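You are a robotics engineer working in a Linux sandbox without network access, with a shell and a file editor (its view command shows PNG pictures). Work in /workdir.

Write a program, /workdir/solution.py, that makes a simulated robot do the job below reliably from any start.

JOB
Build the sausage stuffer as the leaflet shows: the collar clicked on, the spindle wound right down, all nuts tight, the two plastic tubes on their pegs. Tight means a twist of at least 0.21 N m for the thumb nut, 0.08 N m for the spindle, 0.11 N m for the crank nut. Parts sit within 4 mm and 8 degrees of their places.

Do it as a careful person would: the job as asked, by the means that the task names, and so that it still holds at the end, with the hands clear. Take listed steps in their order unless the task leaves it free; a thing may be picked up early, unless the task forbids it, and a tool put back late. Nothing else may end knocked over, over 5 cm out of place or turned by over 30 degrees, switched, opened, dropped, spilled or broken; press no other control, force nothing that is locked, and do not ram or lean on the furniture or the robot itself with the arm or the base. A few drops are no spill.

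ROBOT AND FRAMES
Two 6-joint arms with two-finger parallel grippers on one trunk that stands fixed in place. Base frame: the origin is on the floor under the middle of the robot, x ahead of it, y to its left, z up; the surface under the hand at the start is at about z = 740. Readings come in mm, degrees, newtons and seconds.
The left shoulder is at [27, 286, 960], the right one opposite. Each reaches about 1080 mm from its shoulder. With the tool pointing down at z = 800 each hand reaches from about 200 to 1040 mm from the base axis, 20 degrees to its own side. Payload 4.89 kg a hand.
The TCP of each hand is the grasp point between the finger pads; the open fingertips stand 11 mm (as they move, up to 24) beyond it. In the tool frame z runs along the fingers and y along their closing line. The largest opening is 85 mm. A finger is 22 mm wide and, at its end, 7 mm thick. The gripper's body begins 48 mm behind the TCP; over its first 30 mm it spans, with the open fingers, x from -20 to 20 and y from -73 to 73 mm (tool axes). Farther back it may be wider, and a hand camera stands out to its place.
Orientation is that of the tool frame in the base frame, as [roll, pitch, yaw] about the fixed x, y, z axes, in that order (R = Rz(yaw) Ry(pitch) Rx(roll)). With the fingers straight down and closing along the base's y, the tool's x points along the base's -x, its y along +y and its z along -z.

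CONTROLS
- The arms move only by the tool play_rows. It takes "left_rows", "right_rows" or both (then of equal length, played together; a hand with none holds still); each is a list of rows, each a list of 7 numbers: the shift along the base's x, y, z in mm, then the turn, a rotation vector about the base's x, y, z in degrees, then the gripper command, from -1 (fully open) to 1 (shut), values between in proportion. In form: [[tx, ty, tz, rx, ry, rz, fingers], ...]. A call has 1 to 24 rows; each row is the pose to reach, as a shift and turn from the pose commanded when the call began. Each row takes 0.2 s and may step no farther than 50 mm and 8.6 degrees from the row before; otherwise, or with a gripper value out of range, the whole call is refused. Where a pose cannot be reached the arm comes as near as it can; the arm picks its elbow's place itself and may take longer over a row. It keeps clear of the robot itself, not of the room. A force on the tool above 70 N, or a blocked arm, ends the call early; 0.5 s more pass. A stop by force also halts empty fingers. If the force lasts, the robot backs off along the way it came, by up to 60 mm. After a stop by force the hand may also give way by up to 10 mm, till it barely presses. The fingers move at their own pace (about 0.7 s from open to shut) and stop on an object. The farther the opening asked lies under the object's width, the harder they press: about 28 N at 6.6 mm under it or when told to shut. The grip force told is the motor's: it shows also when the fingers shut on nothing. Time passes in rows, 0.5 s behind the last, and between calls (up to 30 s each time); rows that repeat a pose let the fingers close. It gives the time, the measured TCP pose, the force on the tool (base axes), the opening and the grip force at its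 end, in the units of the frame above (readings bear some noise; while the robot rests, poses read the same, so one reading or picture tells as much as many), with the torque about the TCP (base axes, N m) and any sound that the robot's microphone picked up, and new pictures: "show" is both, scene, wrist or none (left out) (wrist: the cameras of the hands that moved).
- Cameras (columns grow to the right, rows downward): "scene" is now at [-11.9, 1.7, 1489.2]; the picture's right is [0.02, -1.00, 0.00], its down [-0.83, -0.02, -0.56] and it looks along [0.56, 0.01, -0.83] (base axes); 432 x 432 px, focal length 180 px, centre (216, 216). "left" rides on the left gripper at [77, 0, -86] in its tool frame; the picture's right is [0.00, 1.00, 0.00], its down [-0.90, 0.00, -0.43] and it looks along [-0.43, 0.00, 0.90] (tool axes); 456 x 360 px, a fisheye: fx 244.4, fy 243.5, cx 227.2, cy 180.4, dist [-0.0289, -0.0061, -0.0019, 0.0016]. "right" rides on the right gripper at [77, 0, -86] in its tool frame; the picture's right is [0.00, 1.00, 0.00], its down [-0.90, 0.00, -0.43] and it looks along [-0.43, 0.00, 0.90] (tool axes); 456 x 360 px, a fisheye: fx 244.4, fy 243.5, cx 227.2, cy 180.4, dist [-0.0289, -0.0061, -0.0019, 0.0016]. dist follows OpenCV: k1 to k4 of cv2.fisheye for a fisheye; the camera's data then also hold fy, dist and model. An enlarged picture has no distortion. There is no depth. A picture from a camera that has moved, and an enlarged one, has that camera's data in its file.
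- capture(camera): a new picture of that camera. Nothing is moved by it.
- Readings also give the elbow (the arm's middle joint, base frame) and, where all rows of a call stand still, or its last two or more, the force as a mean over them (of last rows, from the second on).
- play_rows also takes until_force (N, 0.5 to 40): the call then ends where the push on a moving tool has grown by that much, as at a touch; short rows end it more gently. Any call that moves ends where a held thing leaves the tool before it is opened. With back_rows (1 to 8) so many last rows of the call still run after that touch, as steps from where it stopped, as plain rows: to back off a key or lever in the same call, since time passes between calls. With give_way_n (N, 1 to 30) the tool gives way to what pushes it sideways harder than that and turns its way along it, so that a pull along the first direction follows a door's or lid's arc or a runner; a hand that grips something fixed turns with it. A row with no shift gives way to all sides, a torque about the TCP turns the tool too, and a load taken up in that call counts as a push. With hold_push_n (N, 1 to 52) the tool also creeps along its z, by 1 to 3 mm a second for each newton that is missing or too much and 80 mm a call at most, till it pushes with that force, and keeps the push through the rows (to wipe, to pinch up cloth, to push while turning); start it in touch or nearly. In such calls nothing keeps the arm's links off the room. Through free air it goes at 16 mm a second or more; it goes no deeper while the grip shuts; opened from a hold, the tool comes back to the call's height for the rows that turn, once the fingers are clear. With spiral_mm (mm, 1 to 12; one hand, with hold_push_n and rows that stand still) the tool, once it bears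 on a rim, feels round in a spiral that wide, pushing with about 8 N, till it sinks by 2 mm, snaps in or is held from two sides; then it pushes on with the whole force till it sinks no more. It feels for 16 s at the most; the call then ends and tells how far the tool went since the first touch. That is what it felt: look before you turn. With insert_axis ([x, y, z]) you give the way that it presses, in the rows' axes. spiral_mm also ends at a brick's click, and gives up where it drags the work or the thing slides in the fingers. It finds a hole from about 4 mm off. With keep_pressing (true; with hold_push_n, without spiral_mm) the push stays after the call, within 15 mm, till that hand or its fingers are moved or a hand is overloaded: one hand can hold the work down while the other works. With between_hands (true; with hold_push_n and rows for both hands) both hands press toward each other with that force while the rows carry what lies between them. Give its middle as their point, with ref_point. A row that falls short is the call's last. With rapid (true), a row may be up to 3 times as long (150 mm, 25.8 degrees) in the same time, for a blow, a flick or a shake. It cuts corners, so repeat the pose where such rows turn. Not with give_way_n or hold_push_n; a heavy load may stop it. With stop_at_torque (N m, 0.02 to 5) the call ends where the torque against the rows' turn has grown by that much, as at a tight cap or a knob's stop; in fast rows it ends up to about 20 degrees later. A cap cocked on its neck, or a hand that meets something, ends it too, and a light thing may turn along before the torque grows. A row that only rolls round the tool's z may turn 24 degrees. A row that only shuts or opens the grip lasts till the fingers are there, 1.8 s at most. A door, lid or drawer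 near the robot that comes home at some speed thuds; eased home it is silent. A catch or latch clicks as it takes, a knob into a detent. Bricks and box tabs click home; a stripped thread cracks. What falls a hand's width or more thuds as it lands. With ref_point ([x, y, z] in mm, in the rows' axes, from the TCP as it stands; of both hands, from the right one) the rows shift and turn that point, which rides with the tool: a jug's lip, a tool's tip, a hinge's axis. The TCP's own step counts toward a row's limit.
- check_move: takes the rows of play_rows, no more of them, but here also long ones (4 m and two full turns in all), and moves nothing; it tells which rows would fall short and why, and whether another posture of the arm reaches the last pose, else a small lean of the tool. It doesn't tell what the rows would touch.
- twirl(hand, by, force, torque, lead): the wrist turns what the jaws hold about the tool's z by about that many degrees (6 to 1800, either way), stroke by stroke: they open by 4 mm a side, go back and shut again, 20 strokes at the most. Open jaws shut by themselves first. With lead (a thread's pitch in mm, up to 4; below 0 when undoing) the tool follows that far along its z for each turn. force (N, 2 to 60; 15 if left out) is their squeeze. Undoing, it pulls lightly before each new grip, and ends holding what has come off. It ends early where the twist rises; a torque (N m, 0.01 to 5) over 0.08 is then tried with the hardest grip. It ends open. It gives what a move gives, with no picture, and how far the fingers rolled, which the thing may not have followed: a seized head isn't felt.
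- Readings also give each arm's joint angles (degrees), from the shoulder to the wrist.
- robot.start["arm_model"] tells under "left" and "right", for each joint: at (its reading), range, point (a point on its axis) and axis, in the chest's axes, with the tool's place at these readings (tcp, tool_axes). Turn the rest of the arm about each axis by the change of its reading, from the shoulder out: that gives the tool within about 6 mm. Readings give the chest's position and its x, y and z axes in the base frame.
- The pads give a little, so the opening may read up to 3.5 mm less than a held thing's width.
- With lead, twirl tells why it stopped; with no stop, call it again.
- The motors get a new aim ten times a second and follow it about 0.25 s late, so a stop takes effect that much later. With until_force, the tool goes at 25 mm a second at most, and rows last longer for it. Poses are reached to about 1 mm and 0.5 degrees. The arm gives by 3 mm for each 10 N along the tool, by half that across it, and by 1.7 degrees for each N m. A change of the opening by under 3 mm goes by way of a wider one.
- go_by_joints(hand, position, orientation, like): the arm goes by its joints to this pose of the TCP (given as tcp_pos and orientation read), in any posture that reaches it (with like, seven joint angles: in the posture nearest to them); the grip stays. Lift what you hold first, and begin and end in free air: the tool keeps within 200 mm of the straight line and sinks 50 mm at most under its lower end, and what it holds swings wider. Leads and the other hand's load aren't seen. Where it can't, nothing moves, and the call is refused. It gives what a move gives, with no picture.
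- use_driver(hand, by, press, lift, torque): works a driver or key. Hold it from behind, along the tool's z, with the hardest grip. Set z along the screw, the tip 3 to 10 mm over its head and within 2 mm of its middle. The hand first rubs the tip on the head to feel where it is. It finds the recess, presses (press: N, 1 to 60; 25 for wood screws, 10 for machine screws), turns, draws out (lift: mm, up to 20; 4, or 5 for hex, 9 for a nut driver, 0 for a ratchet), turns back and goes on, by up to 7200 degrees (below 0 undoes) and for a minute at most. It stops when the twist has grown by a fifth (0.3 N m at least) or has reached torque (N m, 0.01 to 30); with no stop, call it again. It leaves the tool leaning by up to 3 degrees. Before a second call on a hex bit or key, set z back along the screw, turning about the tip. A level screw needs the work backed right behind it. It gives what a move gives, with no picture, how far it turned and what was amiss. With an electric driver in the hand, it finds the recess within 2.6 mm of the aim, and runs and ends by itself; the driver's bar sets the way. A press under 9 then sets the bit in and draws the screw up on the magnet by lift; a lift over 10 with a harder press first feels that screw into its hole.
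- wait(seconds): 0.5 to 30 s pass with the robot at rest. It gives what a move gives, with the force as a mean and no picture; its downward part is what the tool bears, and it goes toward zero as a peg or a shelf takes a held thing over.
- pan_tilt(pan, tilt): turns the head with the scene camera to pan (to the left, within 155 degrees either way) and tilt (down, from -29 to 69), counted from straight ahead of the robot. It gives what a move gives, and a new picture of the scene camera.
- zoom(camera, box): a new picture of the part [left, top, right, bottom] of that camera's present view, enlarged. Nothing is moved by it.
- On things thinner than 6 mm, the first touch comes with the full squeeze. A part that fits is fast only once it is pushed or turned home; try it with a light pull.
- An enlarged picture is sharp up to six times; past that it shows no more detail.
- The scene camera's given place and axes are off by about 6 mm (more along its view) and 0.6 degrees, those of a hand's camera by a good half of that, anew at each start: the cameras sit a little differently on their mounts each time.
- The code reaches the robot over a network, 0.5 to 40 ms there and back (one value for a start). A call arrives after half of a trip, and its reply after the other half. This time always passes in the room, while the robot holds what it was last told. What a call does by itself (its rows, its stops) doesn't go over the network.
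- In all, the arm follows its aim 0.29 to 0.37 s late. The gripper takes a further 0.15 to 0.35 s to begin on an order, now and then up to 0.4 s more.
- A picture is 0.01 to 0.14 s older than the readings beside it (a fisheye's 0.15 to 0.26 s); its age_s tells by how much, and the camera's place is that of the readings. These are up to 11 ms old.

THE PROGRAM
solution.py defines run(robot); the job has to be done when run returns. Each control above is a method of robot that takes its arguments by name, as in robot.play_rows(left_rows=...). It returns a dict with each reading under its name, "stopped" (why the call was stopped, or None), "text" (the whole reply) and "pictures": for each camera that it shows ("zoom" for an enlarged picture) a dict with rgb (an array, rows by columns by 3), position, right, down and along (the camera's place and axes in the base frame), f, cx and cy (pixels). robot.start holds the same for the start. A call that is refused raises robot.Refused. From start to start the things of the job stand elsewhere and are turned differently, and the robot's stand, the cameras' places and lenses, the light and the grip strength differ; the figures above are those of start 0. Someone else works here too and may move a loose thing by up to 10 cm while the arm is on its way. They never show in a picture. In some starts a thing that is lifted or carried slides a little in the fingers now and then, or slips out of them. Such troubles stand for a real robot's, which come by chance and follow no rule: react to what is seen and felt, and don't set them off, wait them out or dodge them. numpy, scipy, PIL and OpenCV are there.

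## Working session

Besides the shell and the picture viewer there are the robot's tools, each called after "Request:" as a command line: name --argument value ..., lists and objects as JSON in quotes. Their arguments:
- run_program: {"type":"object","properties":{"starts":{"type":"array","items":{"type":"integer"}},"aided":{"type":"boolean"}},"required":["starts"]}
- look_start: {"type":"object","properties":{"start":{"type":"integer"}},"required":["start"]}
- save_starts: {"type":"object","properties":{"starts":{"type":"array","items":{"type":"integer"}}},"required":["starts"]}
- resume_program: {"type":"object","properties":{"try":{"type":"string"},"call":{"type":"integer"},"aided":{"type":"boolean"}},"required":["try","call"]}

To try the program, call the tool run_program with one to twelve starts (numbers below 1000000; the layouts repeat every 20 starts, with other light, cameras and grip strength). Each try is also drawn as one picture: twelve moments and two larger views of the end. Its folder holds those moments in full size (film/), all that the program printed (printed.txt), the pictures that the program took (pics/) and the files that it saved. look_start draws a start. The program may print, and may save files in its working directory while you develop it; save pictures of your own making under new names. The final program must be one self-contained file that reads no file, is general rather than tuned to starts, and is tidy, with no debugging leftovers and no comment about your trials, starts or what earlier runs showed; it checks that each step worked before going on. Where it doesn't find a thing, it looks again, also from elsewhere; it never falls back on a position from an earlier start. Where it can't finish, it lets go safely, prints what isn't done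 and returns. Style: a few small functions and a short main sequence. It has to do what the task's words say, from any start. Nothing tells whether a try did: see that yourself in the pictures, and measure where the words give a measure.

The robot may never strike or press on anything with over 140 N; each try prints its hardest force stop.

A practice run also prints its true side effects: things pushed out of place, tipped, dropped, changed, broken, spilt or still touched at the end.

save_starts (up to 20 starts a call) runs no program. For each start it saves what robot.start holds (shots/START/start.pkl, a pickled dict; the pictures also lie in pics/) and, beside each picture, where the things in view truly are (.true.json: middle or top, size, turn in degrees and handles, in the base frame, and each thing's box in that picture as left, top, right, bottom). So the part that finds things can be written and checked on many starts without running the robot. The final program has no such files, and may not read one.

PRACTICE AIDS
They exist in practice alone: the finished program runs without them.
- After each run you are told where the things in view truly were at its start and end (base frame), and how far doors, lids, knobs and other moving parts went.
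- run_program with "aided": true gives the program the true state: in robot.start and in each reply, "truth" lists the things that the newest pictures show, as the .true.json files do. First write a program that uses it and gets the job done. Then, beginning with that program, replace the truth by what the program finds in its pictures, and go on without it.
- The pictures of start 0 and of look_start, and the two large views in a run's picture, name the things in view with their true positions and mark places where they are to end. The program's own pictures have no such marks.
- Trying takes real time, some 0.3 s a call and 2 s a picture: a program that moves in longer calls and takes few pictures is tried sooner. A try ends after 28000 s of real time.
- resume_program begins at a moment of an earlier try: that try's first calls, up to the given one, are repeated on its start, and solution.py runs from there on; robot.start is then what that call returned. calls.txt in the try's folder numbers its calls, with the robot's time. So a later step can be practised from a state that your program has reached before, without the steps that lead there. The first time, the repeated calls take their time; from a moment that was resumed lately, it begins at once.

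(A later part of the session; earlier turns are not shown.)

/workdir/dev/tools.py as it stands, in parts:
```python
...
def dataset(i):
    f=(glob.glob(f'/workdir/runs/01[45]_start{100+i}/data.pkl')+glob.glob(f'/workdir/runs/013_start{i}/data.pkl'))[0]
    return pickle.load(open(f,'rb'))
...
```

```bash
cd /workdir && cat src/c_vision.py src/e_robot.py
```

```text
# ---------------------------------------------------------------- measuring in pictures

def camera_pose(picture):
    axes = np.column_stack([picture["right"], picture["down"], picture["along"]])
    return pose_of(picture["position"], Rotation.from_matrix(axes).as_matrix())


class View:
    """An undistorted picture with its camera. `screens` are shapes that may stand in its way."""

    def __init__(self, picture, error=np.zeros(7), screens=()):
        self.picture, self.rgb, self.screens = picture, picture["rgb"], list(screens)
        self.centre = np.array([picture["cx"], picture["cy"]]) - 0.25
        self.correct(error)
        smooth = cv2.GaussianBlur(np.log(self.rgb.astype(np.float32) + 50), (0, 0), 0.8)
        self.slopes = [cv2.Sobel(smooth, cv2.CV_32F, *order, scale=1 / 8) for order in ((1, 0), (0, 1))]

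    def correct(self, error):
        """Allows for the camera's error: a shift, a turn and a change of focal length in percent."""
        self.pose = camera_pose(self.picture) @ nudged(np.eye(4), error[:6])
        self.eye, self.f = self.pose[:3, 3], self.picture["f"] * (1 + error[6] / 100)

    def project(self, points):
        local = (points - self.eye) @ self.pose[:3, :3]
        return self.centre + self.f * local[..., :2] / np.maximum(local[..., 2:], 1)

    def frames(self, pixels):
        return ((pixels > 3) & (pixels < np.array(self.rgb.shape[1::-1]) - 4)).all(-1)

    def shows(self, points, shapes):
        """Which points lie in the picture and are hidden by none of the (model, pose) shapes."""
        seen = self.frames(self.project(points))
        for model, pose in [*shapes, *self.screens]:
            if seen.any():
                seen[seen] = ~model.hides(pose, points[seen], self.eye)
        return seen

    def normals(self, points, tangents):
        along = unit(self.project(points + 0.1 * tangents) - self.project(points))
        return np.stack([-along[..., 1], along[..., 0]], -1)

    def edge_strength(self, pixels, normals):
        """How strongly the picture changes across, and not along, lines with these normals."""
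        gx, gy = (cv2.remap(slope, pixels.astype(np.float32), None, cv2.INTER_LINEAR) for slope in self.slopes)
        nx, ny = normals[:, None, None, 0], normals[:, None, None, 1]
        return np.maximum(norm(gx * nx + gy * ny, axis=-1) - norm(gy * nx - gx * ny, axis=-1), 0)

    def find_edges(self, points, tangents, reach):
        """For each point: the way that moves it across its edge, the way to the edge found (mm), and its weight."""
        pixels, normals = self.project(points), self.normals(points, tangents)
        local = (points - self.eye) @ self.pose[:3, :3]
        scale = local[:, 2] / self.f
        reach = max(reach / scale.mean(), 1.2)
        offsets = np.arange(-int(2.2 * reach) - 2, int(2.2 * reach) + 3)
        strength = self.edge_strength(pixels[:, None] + offsets[:, None] * normals[:, None], normals)
        before, here, after = strength[:, :-2], strength[:, 1:-1], strength[:, 2:]
        merit = np.where((here > before) & (here >= after), here ** 2 / (here ** 2 + EDGE ** 2), 0)
        best = np.arange(len(points)), (merit * np.exp(-0.5 * (offsets[1:-1] / reach) ** 2)).argmax(1)
        fraction = 0.5 * (before - after)[best] / np.minimum((before - 2 * here + after)[best], -1e-9)
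        gap = offsets[1:-1][best[1]] + fraction.clip(-0.5, 0.5)
        across = at_height(normals, -(normals * local[:, :2]).sum(1) / local[:, 2]) @ self.pose[:3, :3].T
        return across, gap * scale, merit[best] / (1 + (gap / reach) ** 2) ** 2


EDGE = 0.014
FREE = np.array([30, 30, 30, 30, 30, 30.0])
LEVEL = np.array([30, 30, 30, 0.01, 0.01, 30.0])


def visible_contour(model, pose, view, others=(), most=600):
    """The model's edge points that the view shows, in the model's own frame."""
    points, tangents = model.contour(pose, view.eye)
    chosen = np.flatnonzero(view.frames(view.project(points)))
    chosen = chosen[::len(chosen) // (2 * most) + 1]
    chosen = chosen[view.shows(points[chosen], [(model, pose), *others])]
    return apply(inv(pose), points[chosen]), tangents[chosen] @ pose[:3, :3]


def visible_contours(model, pose, views, others=()):
    contours = [(view, *visible_contour(model, pose, view, others)) for view in views]
    return [contour for contour in contours if len(contour[1]) > 8]


def lever(points, across, pivot):
    """How a small shift (mm) and turn about the pivot (degrees) move the points across their edges."""
    return np.hstack([across, np.radians(np.cross(points - pivot, across))])


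def fit(model, pose, views, others=(), slack=FREE, reaches=(3, 1.5, 0.8, 0.4), axes=np.eye(3)):
    """Moves a model onto the edges in the views; `slack` is how far it may stray along and about `axes`.

    Returns its pose and the share of its edges that were found.
    """
    start, support = pose, 0.0
    both = np.kron(np.eye(2), axes)
    stiffness = both @ np.diag(1 / slack ** 2) @ both.T
    for reach in reaches:
        contours = visible_contours(model, pose, views, others)
        for _ in range(3 if contours else 0):
            matrix, pull, weights = stiffness.copy(), stiffness @ step_to(pose, start), []
            for view, points, tangents in contours:
                points = apply(pose, points)
                across, gap, weight = view.find_edges(points, tangents @ pose[:3, :3].T, reach)
                rows = lever(points, across, pose[:3, 3])
                matrix += rows.T * weight @ rows / reach ** 2
                pull += rows.T @ (weight * gap) / reach ** 2
                weights.append(weight)
            pose = nudged(pose, np.linalg.solve(matrix + 0.02 * np.eye(6) / reach ** 2, pull))
            support = np.concatenate(weights).mean()
    return pose, support


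def calibrate(model, pose, views, slack=LEVEL):
    """Fits a thing's pose together with the error of the camera that took the views. Returns both."""
    start, error = pose, np.zeros(7)
    stiffness = 10 * np.diag(1 / np.r_[slack, 3, 3, 6, 0.4, 0.4, 0.4, 0.3] ** 2)
    for reach in (8, 5, 3, 2, 1, 0.7, 0.5):
        contours = visible_contours(model, pose, views)
        for _ in range(4):
            matrix, pull = stiffness.copy(), stiffness @ np.r_[step_to(pose, start), -error]
            for view, points, tangents in contours:
                points = apply(pose, points)
                across, gap, weight = view.find_edges(points, tangents @ pose[:3, :3].T, reach)
                local, sideways = apply(inv(view.pose), points), across @ view.pose[:3, :3]
                rows = np.column_stack([lever(points, across, pose[:3, 3]), -lever(local, sideways, 0),
                                        (local * sideways)[:, :2].sum(1) / 100])
                matrix += rows.T * weight @ rows / reach ** 2
                pull += rows.T @ (weight * gap) / reach ** 2
            step = np.linalg.solve(matrix, pull)
            pose, error = nudged(pose, step[:6]), error + step[6:]
            for view in views:
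                view.correct(error)
    return pose, error


# ---------------------------------------------------------------- room to move

def fingertip(opening):
    """How far the fingertips stand beyond the TCP."""
    return np.sqrt(57 ** 2 - (opening / 2 - 5) ** 2) - 32.5


ACROSS = turn("xyz", 90, 0, 90)
WRIST = (block("black", 40, 84, 0, 0, -100, -48, spacing=4), rod("black", (38, -150), (38, -100), spacing=5),
         block("black", 24, 28, -43, 0, -122, -83, spacing=4))
HOUSING = Model(block("black", 60, 28, 65, 0, -112, -80, spacing=4))


@functools.cache
def gripper(opening):
    inner, tip = opening / 2, fingertip(opening)
    pad = [(inner, tip), (inner + 7, tip), (inner + 7, tip - 38), (inner, tip - 38)]
    back = [(inner + 6, tip - 6), (inner + 13.5, tip - 9), (inner + 13.5, tip - 38), (inner + 6, tip - 38)]
    links = [(inner, tip - 38), (inner + 18, tip - 36), (inner + 30, tip - 45), (max(inner + 30, 62), -64),
             (68, -92), (12, -92), (12, -48)]
    return Model(*WRIST, *(Solid("black", np.multiply(outline, (side, 1)), span=(-half, half), at=ACROSS, spacing=fine)
                           for outline, half, fine in ((pad, 11, 2), (back, 7.5, 3), (links, 19.5, 4))
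                           for side in SIDES))


class Terrain:
    """The height of the things on the table, in cells of 1 mm."""
    CORNER, SIZE = np.array([0, -1100]), (1300, 2200)

    def __init__(self, shapes, table):
        self.heights, self.grown = np.zeros(self.SIZE, np.uint16), {}
        self.table = table
        for model, pose in shapes:
            points = apply(pose, model.skin)
            np.maximum.at(self.heights, self.cells(points), (10 * (points[:, 2] - table)).clip(0).astype(np.uint16))

    def cells(self, points):
        return tuple(np.rint(points[:, :2] - self.CORNER).astype(int).clip(0, np.subtract(self.SIZE, 1)).T)

    def room(self, points, margin):
        """How far the points could sink, with everything grown sideways by the margin."""
        if margin not in self.grown:
            kernel = cv2.getStructuringElement(cv2.MORPH_ELLIPSE if 2 < margin < 10 else cv2.MORPH_RECT,
                                               (2 * margin + 1,) * 2)
            self.grown[margin] = cv2.dilate(self.heights, kernel)
        return (points[:, 2] - self.table - self.grown[margin][self.cells(points)] / 10).min()


class Arm:
    """The joints of one arm."""
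    BALL = 60 * unit(np.array([way for way in itertools.product((-1, 0, 1), repeat=3) if any(way)], float))

    def __init__(self, start, name):
        chain, chest = start["arm_model"][name], pose_of(start["chest position"], np.transpose(start["chest axes"]))
        self.rest, self.limits = np.array(chain["at"]), np.array(chain["range"])
        self.points, self.axes = apply(chest, chain["point"]), np.array(chain["axis"]) @ chest[:3, :3].T
        self.tool = chest @ pose_of(chain["tcp"], np.transpose(chain["tool_axes"]))
        self.shoulder = self.points[0]

    def forward(self, joints):
        """The tool's pose, and a point and the axis of each joint."""
        carried, points, axes = np.eye(4), [], []
        for point, axis, change in zip(self.points, self.axes, joints - self.rest):
            points.append(apply(carried, point))
            axes.append(carried[:3, :3] @ axis)
            turned = cv2.Rodrigues(axis * np.radians(change))[0]
            carried = carried @ pose_of(point - turned @ point, turned)
        return carried @ self.tool, np.array(points), np.array(axes)

    def inverse(self, pose):
        """The joint angles for a pose, or None if it is not comfortably within reach."""
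        joints = self.rest.copy()
        for _ in range(25):
            tool, points, axes = self.forward(joints)
            error = step_to(tool, pose)
            if norm(error) < 0.2:
                joints[6] = (joints[6] + 180) % 360 - 180
                spare = np.minimum(joints - self.limits[:, 0], self.limits[:, 1] - joints)[self.axes.any(1)]
                return joints if spare.min() > 10 and 25 < joints[5] < 155 else None
            jacobian = np.hstack([np.radians(np.cross(axes, tool[:3, 3] - points)), axes]).T
            step = np.linalg.lstsq(jacobian, error, rcond=None)[0]
            joints += step * min(1, 25 / np.abs(step[:6]).max())
        return None

    def skin(self, joints):
        """Points round the forearm and the wrist."""
        points = self.forward(joints)[1][3:]
        middles = np.vstack([np.linspace(a, b, int(norm(b - a) / 40) + 2) for a, b in zip(points, points[1:])])
        return (middles[:, None] + self.BALL).reshape(-1, 3)


# ---------------------------------------------------------------- a hand

class Trouble(Exception):
    """Something did not go as planned."""


def between(start, end, pace=45.0, swing=8.0):
    """Poses that lead straight from one pose to another, in steps of at most `pace` mm and `swing` degrees."""
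    step = step_to(start, end)
    count = int(max(norm(step[:3]) / pace, norm(step[3:]) / swing)) + 1
    return [nudged(start, step * k / count) for k in range(1, count + 1)]


class Hand:
    """One arm with its gripper and its camera."""
    SIGHT = turn("y", -10)

    def __init__(self, robot, name):
        self.robot, self.name, self.side = robot, name, 1 if name == "left" else -1
        self.arm, self.lens = Arm(robot.start, name), robot.start["pictures"][name]
        self.read(robot.start)
        self.mount, self.error = inv(self.pose) @ camera_pose(self.lens), np.zeros(7)
        self.asked, self.load = self.opening, None

    def read(self, reply):
        position, orientation, self.opening, self.force, self.joints = (
            np.array(reply[f"{self.name}_{key}"])[()]
            for key in ("tcp_pos", "orientation", "opening", "wrist_force", "joint angles"))
        self.pose = shift(*position) @ turn("xyz", *orientation)
        self.stopped, self.report = reply["stopped"], reply["text"]

    def play(self, poses, **options):
        """Goes through the poses, and tells whether it got to the last."""
        origin, command = self.pose, float(np.clip(1 - self.asked / 42.5, -1, 1))
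        for first in range(0, len(poses), 24):
            batch = poses[first:first + 24]
            rows = [[*step_to(origin, pose).tolist(), command] for pose in batch]
            self.read(self.robot.play_rows(**{f"{self.name}_rows": rows}, **options))
            if self.stopped:
                return False
            origin = batch[-1]
        return True

    def move(self, goal, pace=45.0, **options):
        return self.play(between(self.pose, goal, pace), **options)

    def fingers(self, opening):
        self.asked = opening
        self.play([self.pose] * 2)

    def skin(self, pose):
        """Points on the gripper and on what it holds."""
        skins = [gripper(round(self.opening)).skin, HOUSING.skin]
        if self.load:
            skins.append(apply(self.load.in_hand, self.load.model.skin))
        return apply(pose, np.vstack(skins)[::5])

    def route(self, goal, terrain):
        """Poses that lead up, across and down to the goal, clear of the terrain; None if there are none."""
        for height in min(self.pose[2, 3], goal[2, 3]) + np.arange(0, 400, 20):
            ends = [shift(z=max(height - pose[2, 3], 0)) @ pose for pose in (self.pose, goal)]
            if min(terrain.room(self.skin(pose), 20) for pose in ends) < 12:
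                continue
            first, last = (self.arm.inverse(pose) for pose in ends)
            if last is None:
                return None
            first = self.joints if first is None else first
            postures = np.linspace(first, last, int(np.abs(last - first).max() / 1.5) + 2)
            across = [self.arm.forward(joints)[0] for joints in postures]
            if all(terrain.room(np.vstack([self.skin(pose), self.arm.skin(joints)]), 20) > 11
                   for pose, joints in zip(across[::2], postures[::2])):
                return [*between(self.pose, ends[0]), *thinned(across), *between(ends[1], goal), goal, goal]
        return None

    def travel(self, goal, terrain):
        route = self.route(goal, terrain)
        if route is None:
            raise Trouble(f"the {self.name} hand finds no way")
        if not self.play(route):
            raise Trouble(f"the {self.name} hand was stopped: {self.stopped}")

    def vantage(self, point, distance, bearing, tilt):
        """The pose from which the camera sees the point past the fingers, looking along the bearing."""
        axes = turn("z", bearing) @ turn("y", -tilt) @ DOWN @ inv(self.SIGHT)
        return shift(*point) @ axes @ shift(*(-self.mount[:3, 3] - distance * self.SIGHT[:3, 2]))

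    def view(self, point, radius):
        """An enlarged picture of what lies within the radius of the point."""
        lens, local = self.lens, apply(inv(self.pose @ self.mount), point)
        off_axis = np.radians(angle(local, UP))
        bent = off_axis * np.polyval([*lens["dist"][::-1], 1], off_axis ** 2)
        size = np.array(lens["rgb"].shape[1::-1])
        half = np.clip(lens["f"] * np.arctan(radius / norm(local)), size[0] / 12, size[1] / 2)
        middle = np.clip([lens["cx"], lens["cy"]] + lens["f"] * bent * unit(local[:2]), half, size - half)
        picture = self.robot.zoom(camera=self.name, box=[*(middle - half), *(middle + half)])["pictures"]["zoom"]
        return View(picture, self.error, [(gripper(round(self.opening)), self.pose)])


def thinned(poses):
    """As few of the poses as keep each step within what a row may take."""
    kept = poses[:1]
    for pose, following in zip(poses[1:], poses[2:]):
        if len(between(kept[-1], following)) > 1:
            kept.append(pose)
    return kept + poses[-1:]
```

```bash
cd /workdir && cat dev/tools.py dev/e4.py dev/wrap.py py.sh build.py dev/shapes.py; ls runs v | head -100
```

```text
import pickle,sys,time,glob
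sys.path.insert(0,'/workdir/dev')
from show import grid
np.set_printoptions(precision=2,suppress=True,linewidth=170)
def overlay(view,shapes,scale=2,others=(),col=(0,255,0),crop=None):
    im=cv2.resize(view.rgb,None,fx=scale,fy=scale,interpolation=cv2.INTER_CUBIC)
    allp=[]
    for m,p in shapes:
        pts,_=visible_contour(m,p,view,[s for s in [*shapes,*others] if s[1] is not p],most=3000)
        px=(view.project(apply(p,pts))+.5)*scale-.5; allp.append(px)
        for u,v in px: cv2.circle(im,(int(round(u*8)),int(round(v*8))),6,col,-1,cv2.LINE_AA,3)
    if crop and len(np.vstack(allp)):
        a=np.vstack(allp); c=(a.min(0)+a.max(0))/2; h=int((a.max(0)-a.min(0)).max()/2*crop)+4
        im=cv2.getRectSubPix(im,(2*h,2*h),(float(c[0]),float(c[1])))
    return im
def ortho(view,T,w,h,res=4,step=10):
    """picture of the plane z=0 of frame T; x to the right, y up; grid ticks"""
    xs=np.arange(w[0],w[1],1/res); ys=np.arange(h[1],h[0],-1/res); X,Y=np.meshgrid(xs,ys)
    px=view.project(apply(T,np.stack([X,Y,0*X],-1))).astype(np.float32)
    im=cv2.remap(view.rgb,px,None,cv2.INTER_CUBIC).copy()
    for x in range(int(np.ceil(w[0]/step))*step,int(w[1]),step):
        u=int((x-w[0])*res); cv2.putText(im,str(x),(u-8,10),0,.33,(255,255,255),1,cv2.LINE_AA)
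        for y in range(int(np.ceil(h[0]/step))*step,int(h[1]),step):
            v=int((h[1]-y)*res); cv2.drawMarker(im,(u,v),(0,255,255),cv2.MARKER_CROSS,3)
            cv2.putText(im,str(y),(0,v+3),0,.33,(255,255,255),1,cv2.LINE_AA)
    return im
def PP(T): return f"{T[:3,3]} rpy {Rotation.from_matrix(T[:3,:3]).as_euler('xyz',degrees=True)}"
from scipy.spatial import cKDTree
def shapefit(build,prm,groups,reaches=(3,2,1.2,.7,.5,.4),fixed=(),cams=None,focal=False,verbose=True):
    """groups: list of dict(pose,views,slack,others). cams: {name: correction} refined if given (view.hand, view.given)"""
    prm=dict(prm); keys=[k for k in prm if k not in fixed]; p0=dict(prm)
    for g in groups: g['start']=g['pose']
    names=list(cams) if cams else []; fs={n:0. for n in names}
    n=len(keys)+6*len(groups)+7*len(names)
    for reach in reaches:
      for it in range(2):
        m=build(**prm); ms=[build(**{**prm,k:prm[k]+.1}) for k in keys]
        H=np.zeros((n,n)); b=np.zeros(n); W=[]
        for i,k in enumerate(keys): H[i,i]+=1/2**2; b[i]+=(p0[k]-prm[k])/2**2
        for gi,g in enumerate(groups):
            o=len(keys)+6*gi; S=np.diag(1/np.array(g.get('slack',FREE),float)**2); H[o:o+6,o:o+6]+=S; b[o:o+6]+=S@step_to(g['pose'],g['start'])
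            T=g['pose']
            for v in g['views']:
                pts,tan=visible_contour(m,T,v,g.get('others',()),most=3000)
                if len(pts)<8: continue
                pts=apply(T,pts); tan=tan@T[:3,:3].T
                ac,gap,w=v.find_edges(pts,tan,reach); J=np.zeros((len(pts),n)); W.append(w)
                for i,mm in enumerate(ms):
                    q,qt=mm.contour(T,v.eye)
                    _,j=cKDTree(np.hstack([q,5*qt])).query(np.hstack([pts,5*tan])); d=q[j]-pts
                    mt=unit(qt[j]+tan); d=d-mt*(d*mt).sum(1,keepdims=True)
                    J[:,i]=np.clip((d*ac).sum(1)/.1,-2,2)*(norm(d,axis=1)<.4)
                J[:,o:o+6]=lever(pts,ac,T[:3,3])
                if cams:
                    c=len(keys)+6*len(groups)+7*names.index(v.hand)
                    J[:,c:c+6]=-lever(apply(inv(v.given),pts),ac@v.given[:3,:3],cams[v.hand][:3,3])
                    if focal: J[:,c+6]=.01*(apply(inv(v.pose),pts)[:,:2]*(ac@v.pose[:3,:3])[:,:2]).sum(1)
                H+=J.T*w@J/reach**2; b+=J.T@(w*gap)/reach**2
        st=np.linalg.solve(H+1e-2*np.eye(n),b)
        for i,k in enumerate(keys): prm[k]+=st[i]
        for gi,g in enumerate(groups): g['pose']=nudged(g['pose'],st[len(keys)+6*gi:][:6])
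        for ci,nm in enumerate(names):
            s=st[len(keys)+6*len(groups)+7*ci:][:7]; cams[nm]=nudged(cams[nm],s[:6]); fs[nm]+=s[6]
            for g in groups:
                for v in g['views']:
                    if v.hand==nm: v.pose=v.given@cams[nm]; v.f*=1+.01*s[6]
    if verbose:
        sd=np.sqrt(np.diag(np.linalg.inv(H+1e-2*np.eye(n))))
        print(' '.join(f'{k}={prm[k]:.2f}'+('?' if sd[i]>.15 else '') for i,k in enumerate(keys)),'support %.2f'%np.concatenate(W).mean())
        for g in groups: print('  ',PP(g['pose']))
        for nm in names: print('  ',nm,step_to(np.eye(4),cams[nm]),'f%%: %.2f'%fs[nm])
    return prm,build(**prm)
def mkview(p,cams=None):
    v=View(p,cams[p['hand']] if cams else np.zeros(7)); v.given=camera_pose(p); v.hand=p['hand']; v.tag=p.get('tag'); return v
def dataset(i):
    f=(glob.glob(f'/workdir/runs/01[45]_start{100+i}/data.pkl')+glob.glob(f'/workdir/runs/013_start{i}/data.pkl'))[0]
    return pickle.load(open(f,'rb'))
def hview(p,error): return View(p,error,[(gripper(round(float(p['opening']))),p['tcp'])])
import pickle,time
def run(robot):
    np.set_printoptions(precision=2,suppress=True,linewidth=170)
    b=[t for t in robot.start['truth'] if t['name']=='stuffer base'][0]
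    base=shift(b['centre'][0],b['centre'][1],740)@turn('z',b['yaw']+90)
    hands=[Hand(robot,n) for n in ('left','right')]
    c=base[:3,3]
    ter=Terrain([(BASE,base),(Model(block('white',200,500,230,0,255,260,spacing=8),block('white',600,1200,0,0,135,140,spacing=12)),shift(*c))],740)
    def park(h):
        T=shift(400,520*h.side,1090)@DOWN
        h.travel(T,ter)
    def look(hand,point,radius,distance,bearing,tilt):
        natural=heading(point-hand.arm.shoulder)
        for share,more,lean in itertools.product((0,.25,.5,.75,1),(0,-50,50),(0,10,20)):
            pose=hand.vantage(point,distance+more,bearing+share*(natural-bearing),tilt+lean)
            if ter.room(hand.skin(pose),20)>12 and hand.arm.inverse(pose) is not None and (route:=hand.route(pose,ter)):
                ok=hand.play(route)
                if not ok or norm(step_to(hand.pose,pose))>8: print('alt',hand.name,bearing,share,more,hand.stopped,step_to(hand.pose,pose))
                v=hand.view(point,radius); v.picture.update(tcp=hand.pose,hand=hand.name,opening=hand.opening); return v
    for h in hands: park(h)
    out={'start':robot.start,'scene':[]}
    sc=robot.capture(camera='scene')['pictures']['scene']; out['scene'].append(sc)
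    u,v=View(sc).project(c+[60,0,40]); 
    for hh in (120,55): out['scene'].append(robot.zoom(camera='scene',box=[u-hh,v-hh,u+hh,v+hh])['pictures']['zoom'])
    for h in hands:
        s=h.side
        vs=[look(h,c+[0,0,40],135,*a) for a in ((400,50*s,25),(300,0,40),(380,-30*s,10),(330,-70*s,38),(400,-130*s,20))]
        vs=[v for v in vs if v]
        pose,h.error=calibrate(BASE,base,vs); out[h.name]=dict(cal=[v.picture for v in vs],error=h.error,base=pose)
        sup=fit(BASE,pose,vs,reaches=(.4,))[1]
        print(h.name,h.error,step_to(base,pose)[:3],round(sup,2),len(vs))
        vs=[look(h,c+[-10,285*s,10],310,520,bb*s,28) for bb in (-45,30,105)]
        out[h.name]['survey']=[v.picture for v in vs if v]
        park(h)
    pickle.dump(out,open('data.pkl','wb'))
_run=run
def run(robot):
    import traceback
    np.set_printoptions(precision=1,suppress=True,linewidth=170)
    try: _run(robot)
    except Exception as e:
        tb=traceback.extract_tb(e.__traceback__)
        print('CRASH',repr(e)[:300],[(f.name,f.lineno) for f in tb][-5:])
#!/bin/bash
# run stdin with all of src + dev tools in scope
export OMP_NUM_THREADS=1 OPENBLAS_NUM_THREADS=1; cd /workdir; cat src/*.py dev/tools.py - > /tmp/_run_$$.py; python3 /tmp/_run_$$.py "$@"
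#!/usr/bin/env python3
"""build.py [dev files...]: concatenates src (and dev files) into solution.py"""
import sys,glob
text=''.join(open(f).read() for f in sorted(glob.glob('/workdir/src/*.py')))
for f in sys.argv[1:]: text+='\n\n'+open(f).read()
open('/workdir/solution.py','w').write(text); compile(text,'solution.py','exec'); print(len(text.splitlines()),'lines')
V9=pickle.load(open('runs/009_start2/views.pkl','rb'))
cams=pickle.load(open('dev/cams3.pkl','rb'))
FS={'left':1.0,'right':1.0}
def views(*tags):
    out=[mkview(p,cams) for p in V9 if p['tag'] in tags]
    for v in out: v.f*=FS[v.hand]
    return out
ALONG=turn('y',-90)
ON=[30,30,.001,.001,.001,30]
def barrel(R,r,H,F,sz,sr,sl,si): return Model(Solid('steel',[(0,0),(R,0),(R,H),(r,H),(r,F),(0,F)]),Solid('steel',[(si,44),(sr,44),(sr,sl-2),(sr-1,sl),(si,sl)],at=shift(z=sz)@ALONG))
def tubeb(fr,ft,cr,cz,nz,nr,ni,H): return Model(Solid('steel',[(11,0),(fr,0),(fr,ft),(cr,ft),(cr,cz),(nr,nz),(nr,H),(ni,H),(ni,nz),(11,cz-1)]))
def fork(W,H,T,w,h): return Model(Solid('black',[(-W,0),(-w,0),(-w,h),(w,h),(w,0),(W,0),(W,H),(-W,H)],span=(-T,T),at=turn('xyz',90,0,90)))
def piston(R,h,r,h2,s,H,c): return Model(rod('white',(R,0),(R,h),(r,h),(r,h2),(s,h2),(s,H-c),(s-c,H)))
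def plate(R,h,r,i,H): return Model(Solid('steel',[(i,0),(R,0),(R,h),(r,h),(r,H),(i,H)]))
def ring(i,o,H): return Model(sleeve('x',i,o,0,H))
def bridge(L,W,H,y,hr,bi,bo,bz): return Model(Solid('red',oblong(W,L),circle(hr,0,y),circle(hr,0,-y),circle(bi+1),span=(0,H)),sleeve('brass',bi,bo,H-10,bz))
def crank(b,w,rd,e,er,H,q,hx,r0,r1,z1,c,HH):
    out=circle(rd,-b+rd,w-rd,90,180)+circle(rd,-b+rd,rd-w,180,270)+[(8,-w)]+circle(er,e,0,-87,87)+[(8,w)]
    return Model(Solid('red',out,oblong(2*q,2*q),span=(0,H)),rod('black',(r0,H),(r1,z1),(r1-c*.3,HH-c*.35),(r1-c,HH),at=shift(hx)))
def spindle(r,h0,R,h1,q,h2,s,H,yaw): return Model(rod('steel',(r,0),(r,h0),(R,h0),(R,h1)),Solid('steel',oblong(2*q,2*q),span=(h1,h2),at=turn('z',yaw)),rod('steel',(s,h2),(s,H)))
def cap(R,h,r,H): return Model(rod('black',(R,0),(R,h),(r,H)))
JOBS={
'barrel':(barrel,dict(R=45,r=42.8,H=85,F=3,sz=18,sr=10,sl=72,si=8),shift(597.5,171,748),ON,('barrel','fork')),
'steel':(tubeb,dict(fr=17.5,ft=3,cr=13,cz=24,nz=34,nr=10,ni=9,H=85),shift(437,141,766)@ALONG,FREE,('steel',)),
'fork':(fork,dict(W=29.5,H=58,T=2,w=14.5,h=33),shift(505,161,748),ON,('fork',)),
'piston':(piston,dict(R=41,h=6,r=32.5,h2=15,s=8,H=92,c=1.5),shift(597,321,748),ON,('piston',)),
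'plate':(plate,dict(R=39,h=3,r=14,i=9,H=18),shift(493,321,756),ON,('plate',)),
'collar':(ring,dict(i=8.6,o=13,H=14),shift(483,248,748),ON,('collar',)),
'seal':(ring,dict(i=33,o=41,H=9),shift(323,317,751)@turn('y',-14),FREE,('seal',)),
'spacer':(ring,dict(i=5,o=8,H=125),shift(610,-254,748),ON,('spacer',)),
'washer':(ring,dict(i=5,o=11,H=3),shift(465,-254,756),ON,('washer',)),
'bridge':(bridge,dict(L=176,W=30,H=14,y=75,hr=5,bi=7.5,bo=13,bz=19),shift(535,-269,756),ON,('bridge',)),
'white':(tubeb,dict(fr=17.5,ft=3,cr=13,cz=24,nz=34,nr=7.5,ni=6.3,H=85),shift(582,-391,748),ON,('white','black')),
'black':(tubeb,dict(fr=17.5,ft=3,cr=13,cz=24,nz=34,nr=5,ni=4,H=85),shift(644,-419,748),ON,('black',)),
}
runs:
002_start1
003_start0
004_start0
005_start0
006_start1
006_start10
006_start2
006_start3
006_start4
006_start5
006_start6
006_start7
006_start8
006_start9
007_start11
007_start12
007_start13
007_start14
007_start15
007_start16
007_start17
007_start18
007_start19
008_start2
009_start2
010_start0
010_start1
010_start2
010_start3
011_start3
012_start100
012_start101
012_start102
012_start103
012_start104
012_start105
012_start106
012_start107
012_start108
012_start109
012_start110
012_start111
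013_start3
014_start100
014_start101
014_start102
014_start104
014_start105
014_start106
014_start107
014_start108
014_start109
014_start110
015_start111
015_start112
015_start113
015_start114
015_start115
015_start116
015_start117
015_start118
015_start119

v:
a.png
b.png
c.png
leaf0.png
leaf1.png
```

View /workdir/v/leaf0.png

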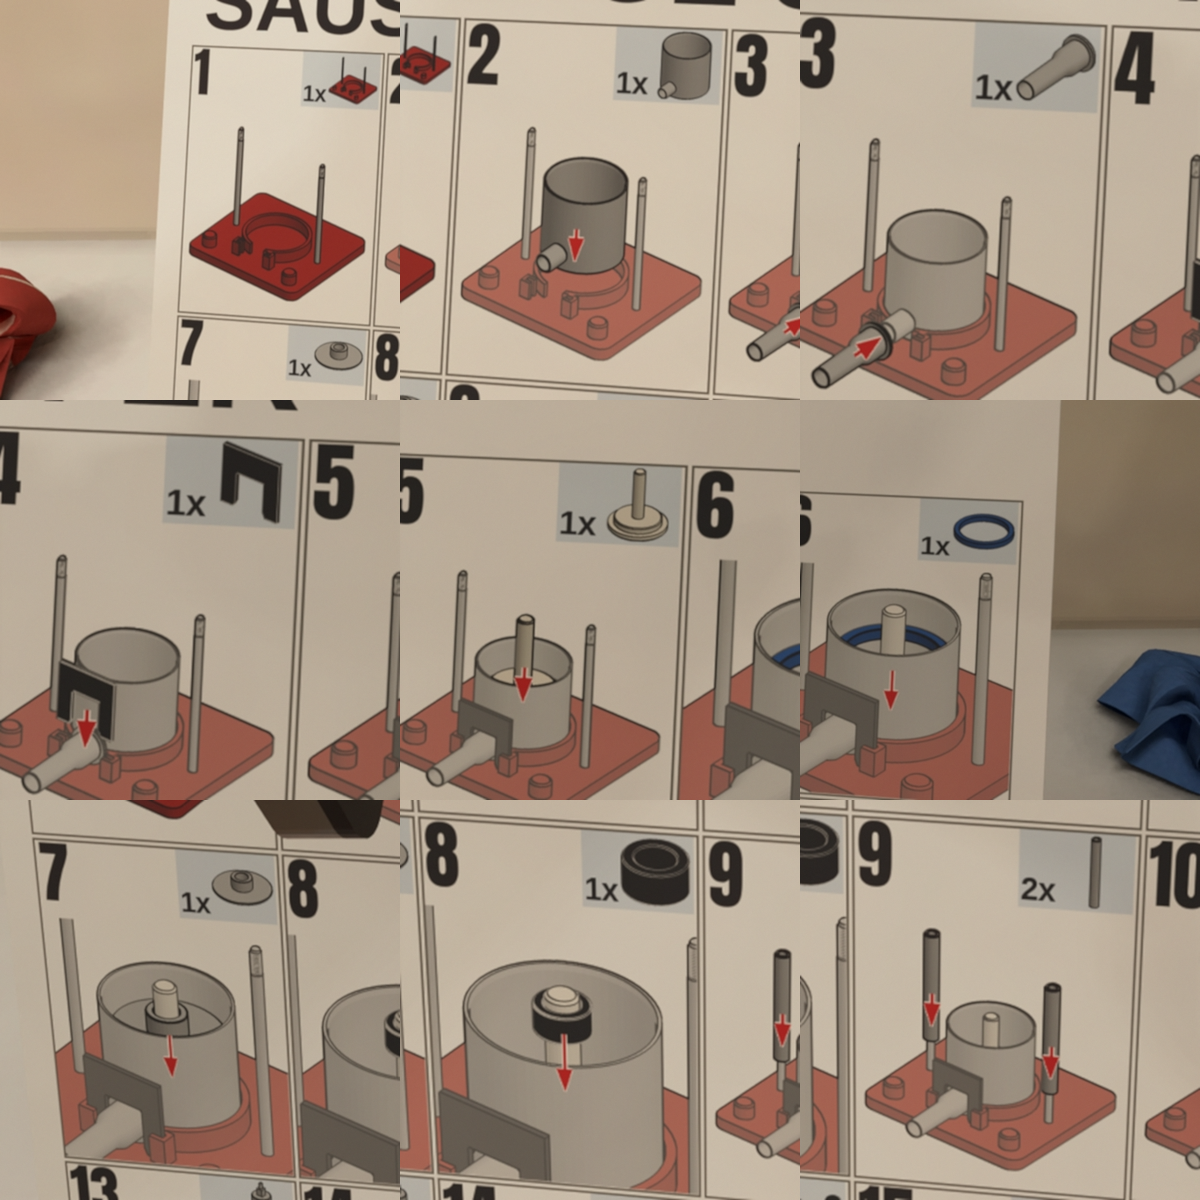

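View /workdir/v/leaf1.png

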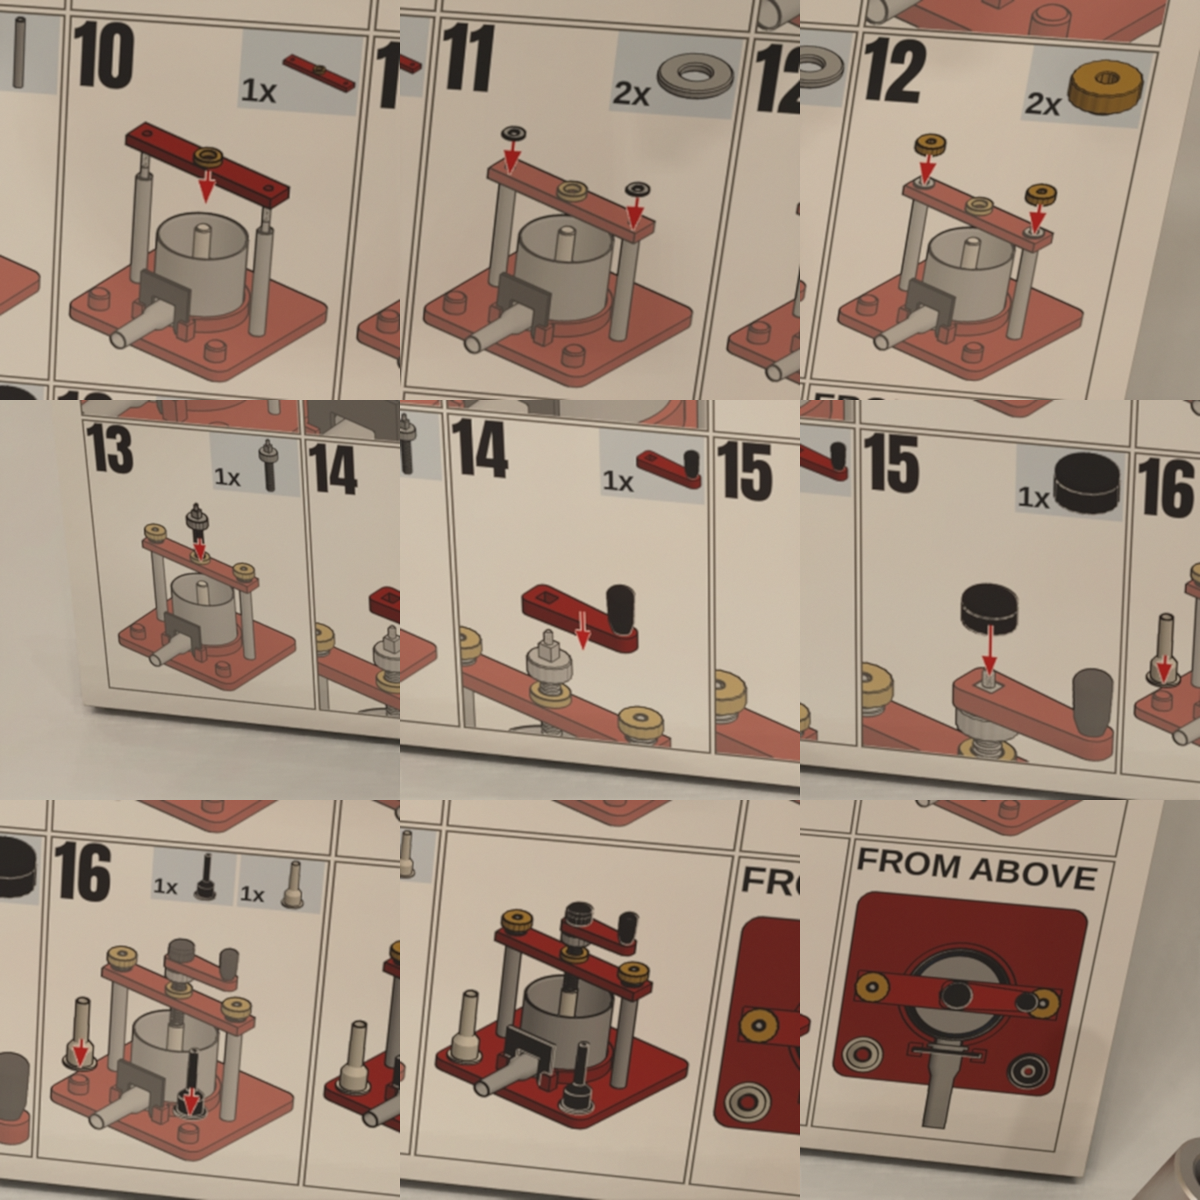

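```bash
cd /workdir && ./py.sh <<'EOF'
d=dataset(0)
print(d.keys(), d['start'].keys())
for t in d['start']['truth']: print(t)
ims=[p['rgb'] for p in d['scene']]+[p['rgb'] for p in d['left']['survey']]+[p['rgb'] for p in d['right']['survey']]
ims=[cv2.resize(i,(456,456)) for i in ims]
im=np.vstack([np.hstack(ims[i:i+3]) for i in (0,3,6)])
cv2.imwrite('v/a.png',im[...,::-1])
EOF
```

```text
dict_keys(['start', 'scene', 'left', 'right']) dict_keys(['stopped', 'text', 't', 'left_tcp_pos', 'left_orientation', 'left_wrist_force', 'left_torque', 'left_opening', 'left_grip_force', 'left_joint angles', 'left_elbow', 'right_tcp_pos', 'right_orientation', 'right_wrist_force', 'right_torque', 'right_opening', 'right_grip_force', 'right_joint angles', 'right_elbow', 'chest position', 'chest axes', 'head pan, tilt', 'truth', 'pictures', 'arm_model'])
{'name': 'stuffer base', 'centre': [439.0, -39.0, 825.0], 'size': [196.0, 184.0, 171.0], 'yaw': -96.0, 'tilt': 0, 'foot_top_z': [740.0, 911.0]}
{'name': 'stuffer barrel', 'centre': [532.0, 164.0, 790.0], 'size': [90.0, 117.0, 85.0], 'yaw': -88.0, 'tilt': 0, 'foot_top_z': [748.0, 833.0]}
{'name': 'steel tube', 'centre': [343.0, 129.0, 766.0], 'size': [36.0, 34.0, 85.0], 'yaw': -88.0, 'tilt': 89, 'foot_top_z': [748.0, 784.0]}
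{'name': 'locking fork', 'centre': [453.0, 152.0, 777.0], 'size': [59.0, 4.0, 58.0], 'yaw': -88.0, 'tilt': 0, 'foot_top_z': [748.0, 806.0]}
{'name': 'piston', 'centre': [541.0, 314.0, 794.0], 'size': [82.0, 82.0, 92.0], 'yaw': -88.0, 'tilt': 0, 'foot_top_z': [748.0, 840.0]}
{'name': 'piston seal', 'centre': [303.0, 346.0, 757.0], 'size': [82.0, 82.0, 9.0], 'yaw': -139.0, 'tilt': 7, 'foot_top_z': [745.0, 768.0]}
{'name': 'seal plate', 'centre': [425.0, 296.0, 765.0], 'size': [78.0, 78.0, 18.0], 'yaw': -78.0, 'tilt': 0, 'foot_top_z': [756.0, 774.0]}
{'name': 'stuffer bridge', 'centre': [530.0, -369.0, 757.0], 'size': [176.0, 30.0, 19.0], 'yaw': -95.0, 'tilt': 0, 'foot_top_z': [748.0, 767.0]}
{'name': 'spacer', 'centre': [560.0, -200.0, 810.0], 'size': [16.0, 16.0, 125.0], 'yaw': -90.0, 'tilt': 0, 'foot_top_z': [748.0, 873.0]}
{'name': 'washer', 'centre': [415.0, -200.0, 757.0], 'size': [22.0, 22.0, 3.0], 'yaw': -90.0, 'tilt': 0, 'foot_top_z': [756.0, 759.0]}
{'name': 'white tube', 'centre': [660.0, -332.0, 752.0], 'size': [36.0, 34.0, 85.0], 'yaw': -100.0, 'tilt': 97, 'foot_top_z': [725.0, 780.0]}
{'name': 'spacer', 'centre': [560.0, -255.0, 810.0], 'size': [16.0, 16.0, 125.0], 'yaw': -90.0, 'tilt': 0, 'foot_top_z': [748.0, 873.0]}
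{'name': 'washer', 'centre': [415.0, -255.0, 757.0], 'size': [22.0, 22.0, 3.0], 'yaw': -90.0, 'tilt': 0, 'foot_top_z': [756.0, 759.0]}
{'name': 'black tube', 'centre': [676.0, -355.0, 782.0], 'size': [36.0, 34.0, 85.0], 'yaw': 170.0, 'tilt': 0, 'foot_top_z': [740.0, 825.0]}
{'name': 'crank', 'centre': [443.0, -352.0, 775.0], 'size': [83.0, 26.0, 46.0], 'yaw': -117.0, 'tilt': 6, 'foot_top_z': [748.0, 802.0]}
{'name': 'stem collar', 'centre': [295.0, 246.0, 755.0], 'size': [27.0, 26.0, 14.0], 'yaw': -55.0, 'tilt': 0, 'foot_top_z': [748.0, 762.0]}
```

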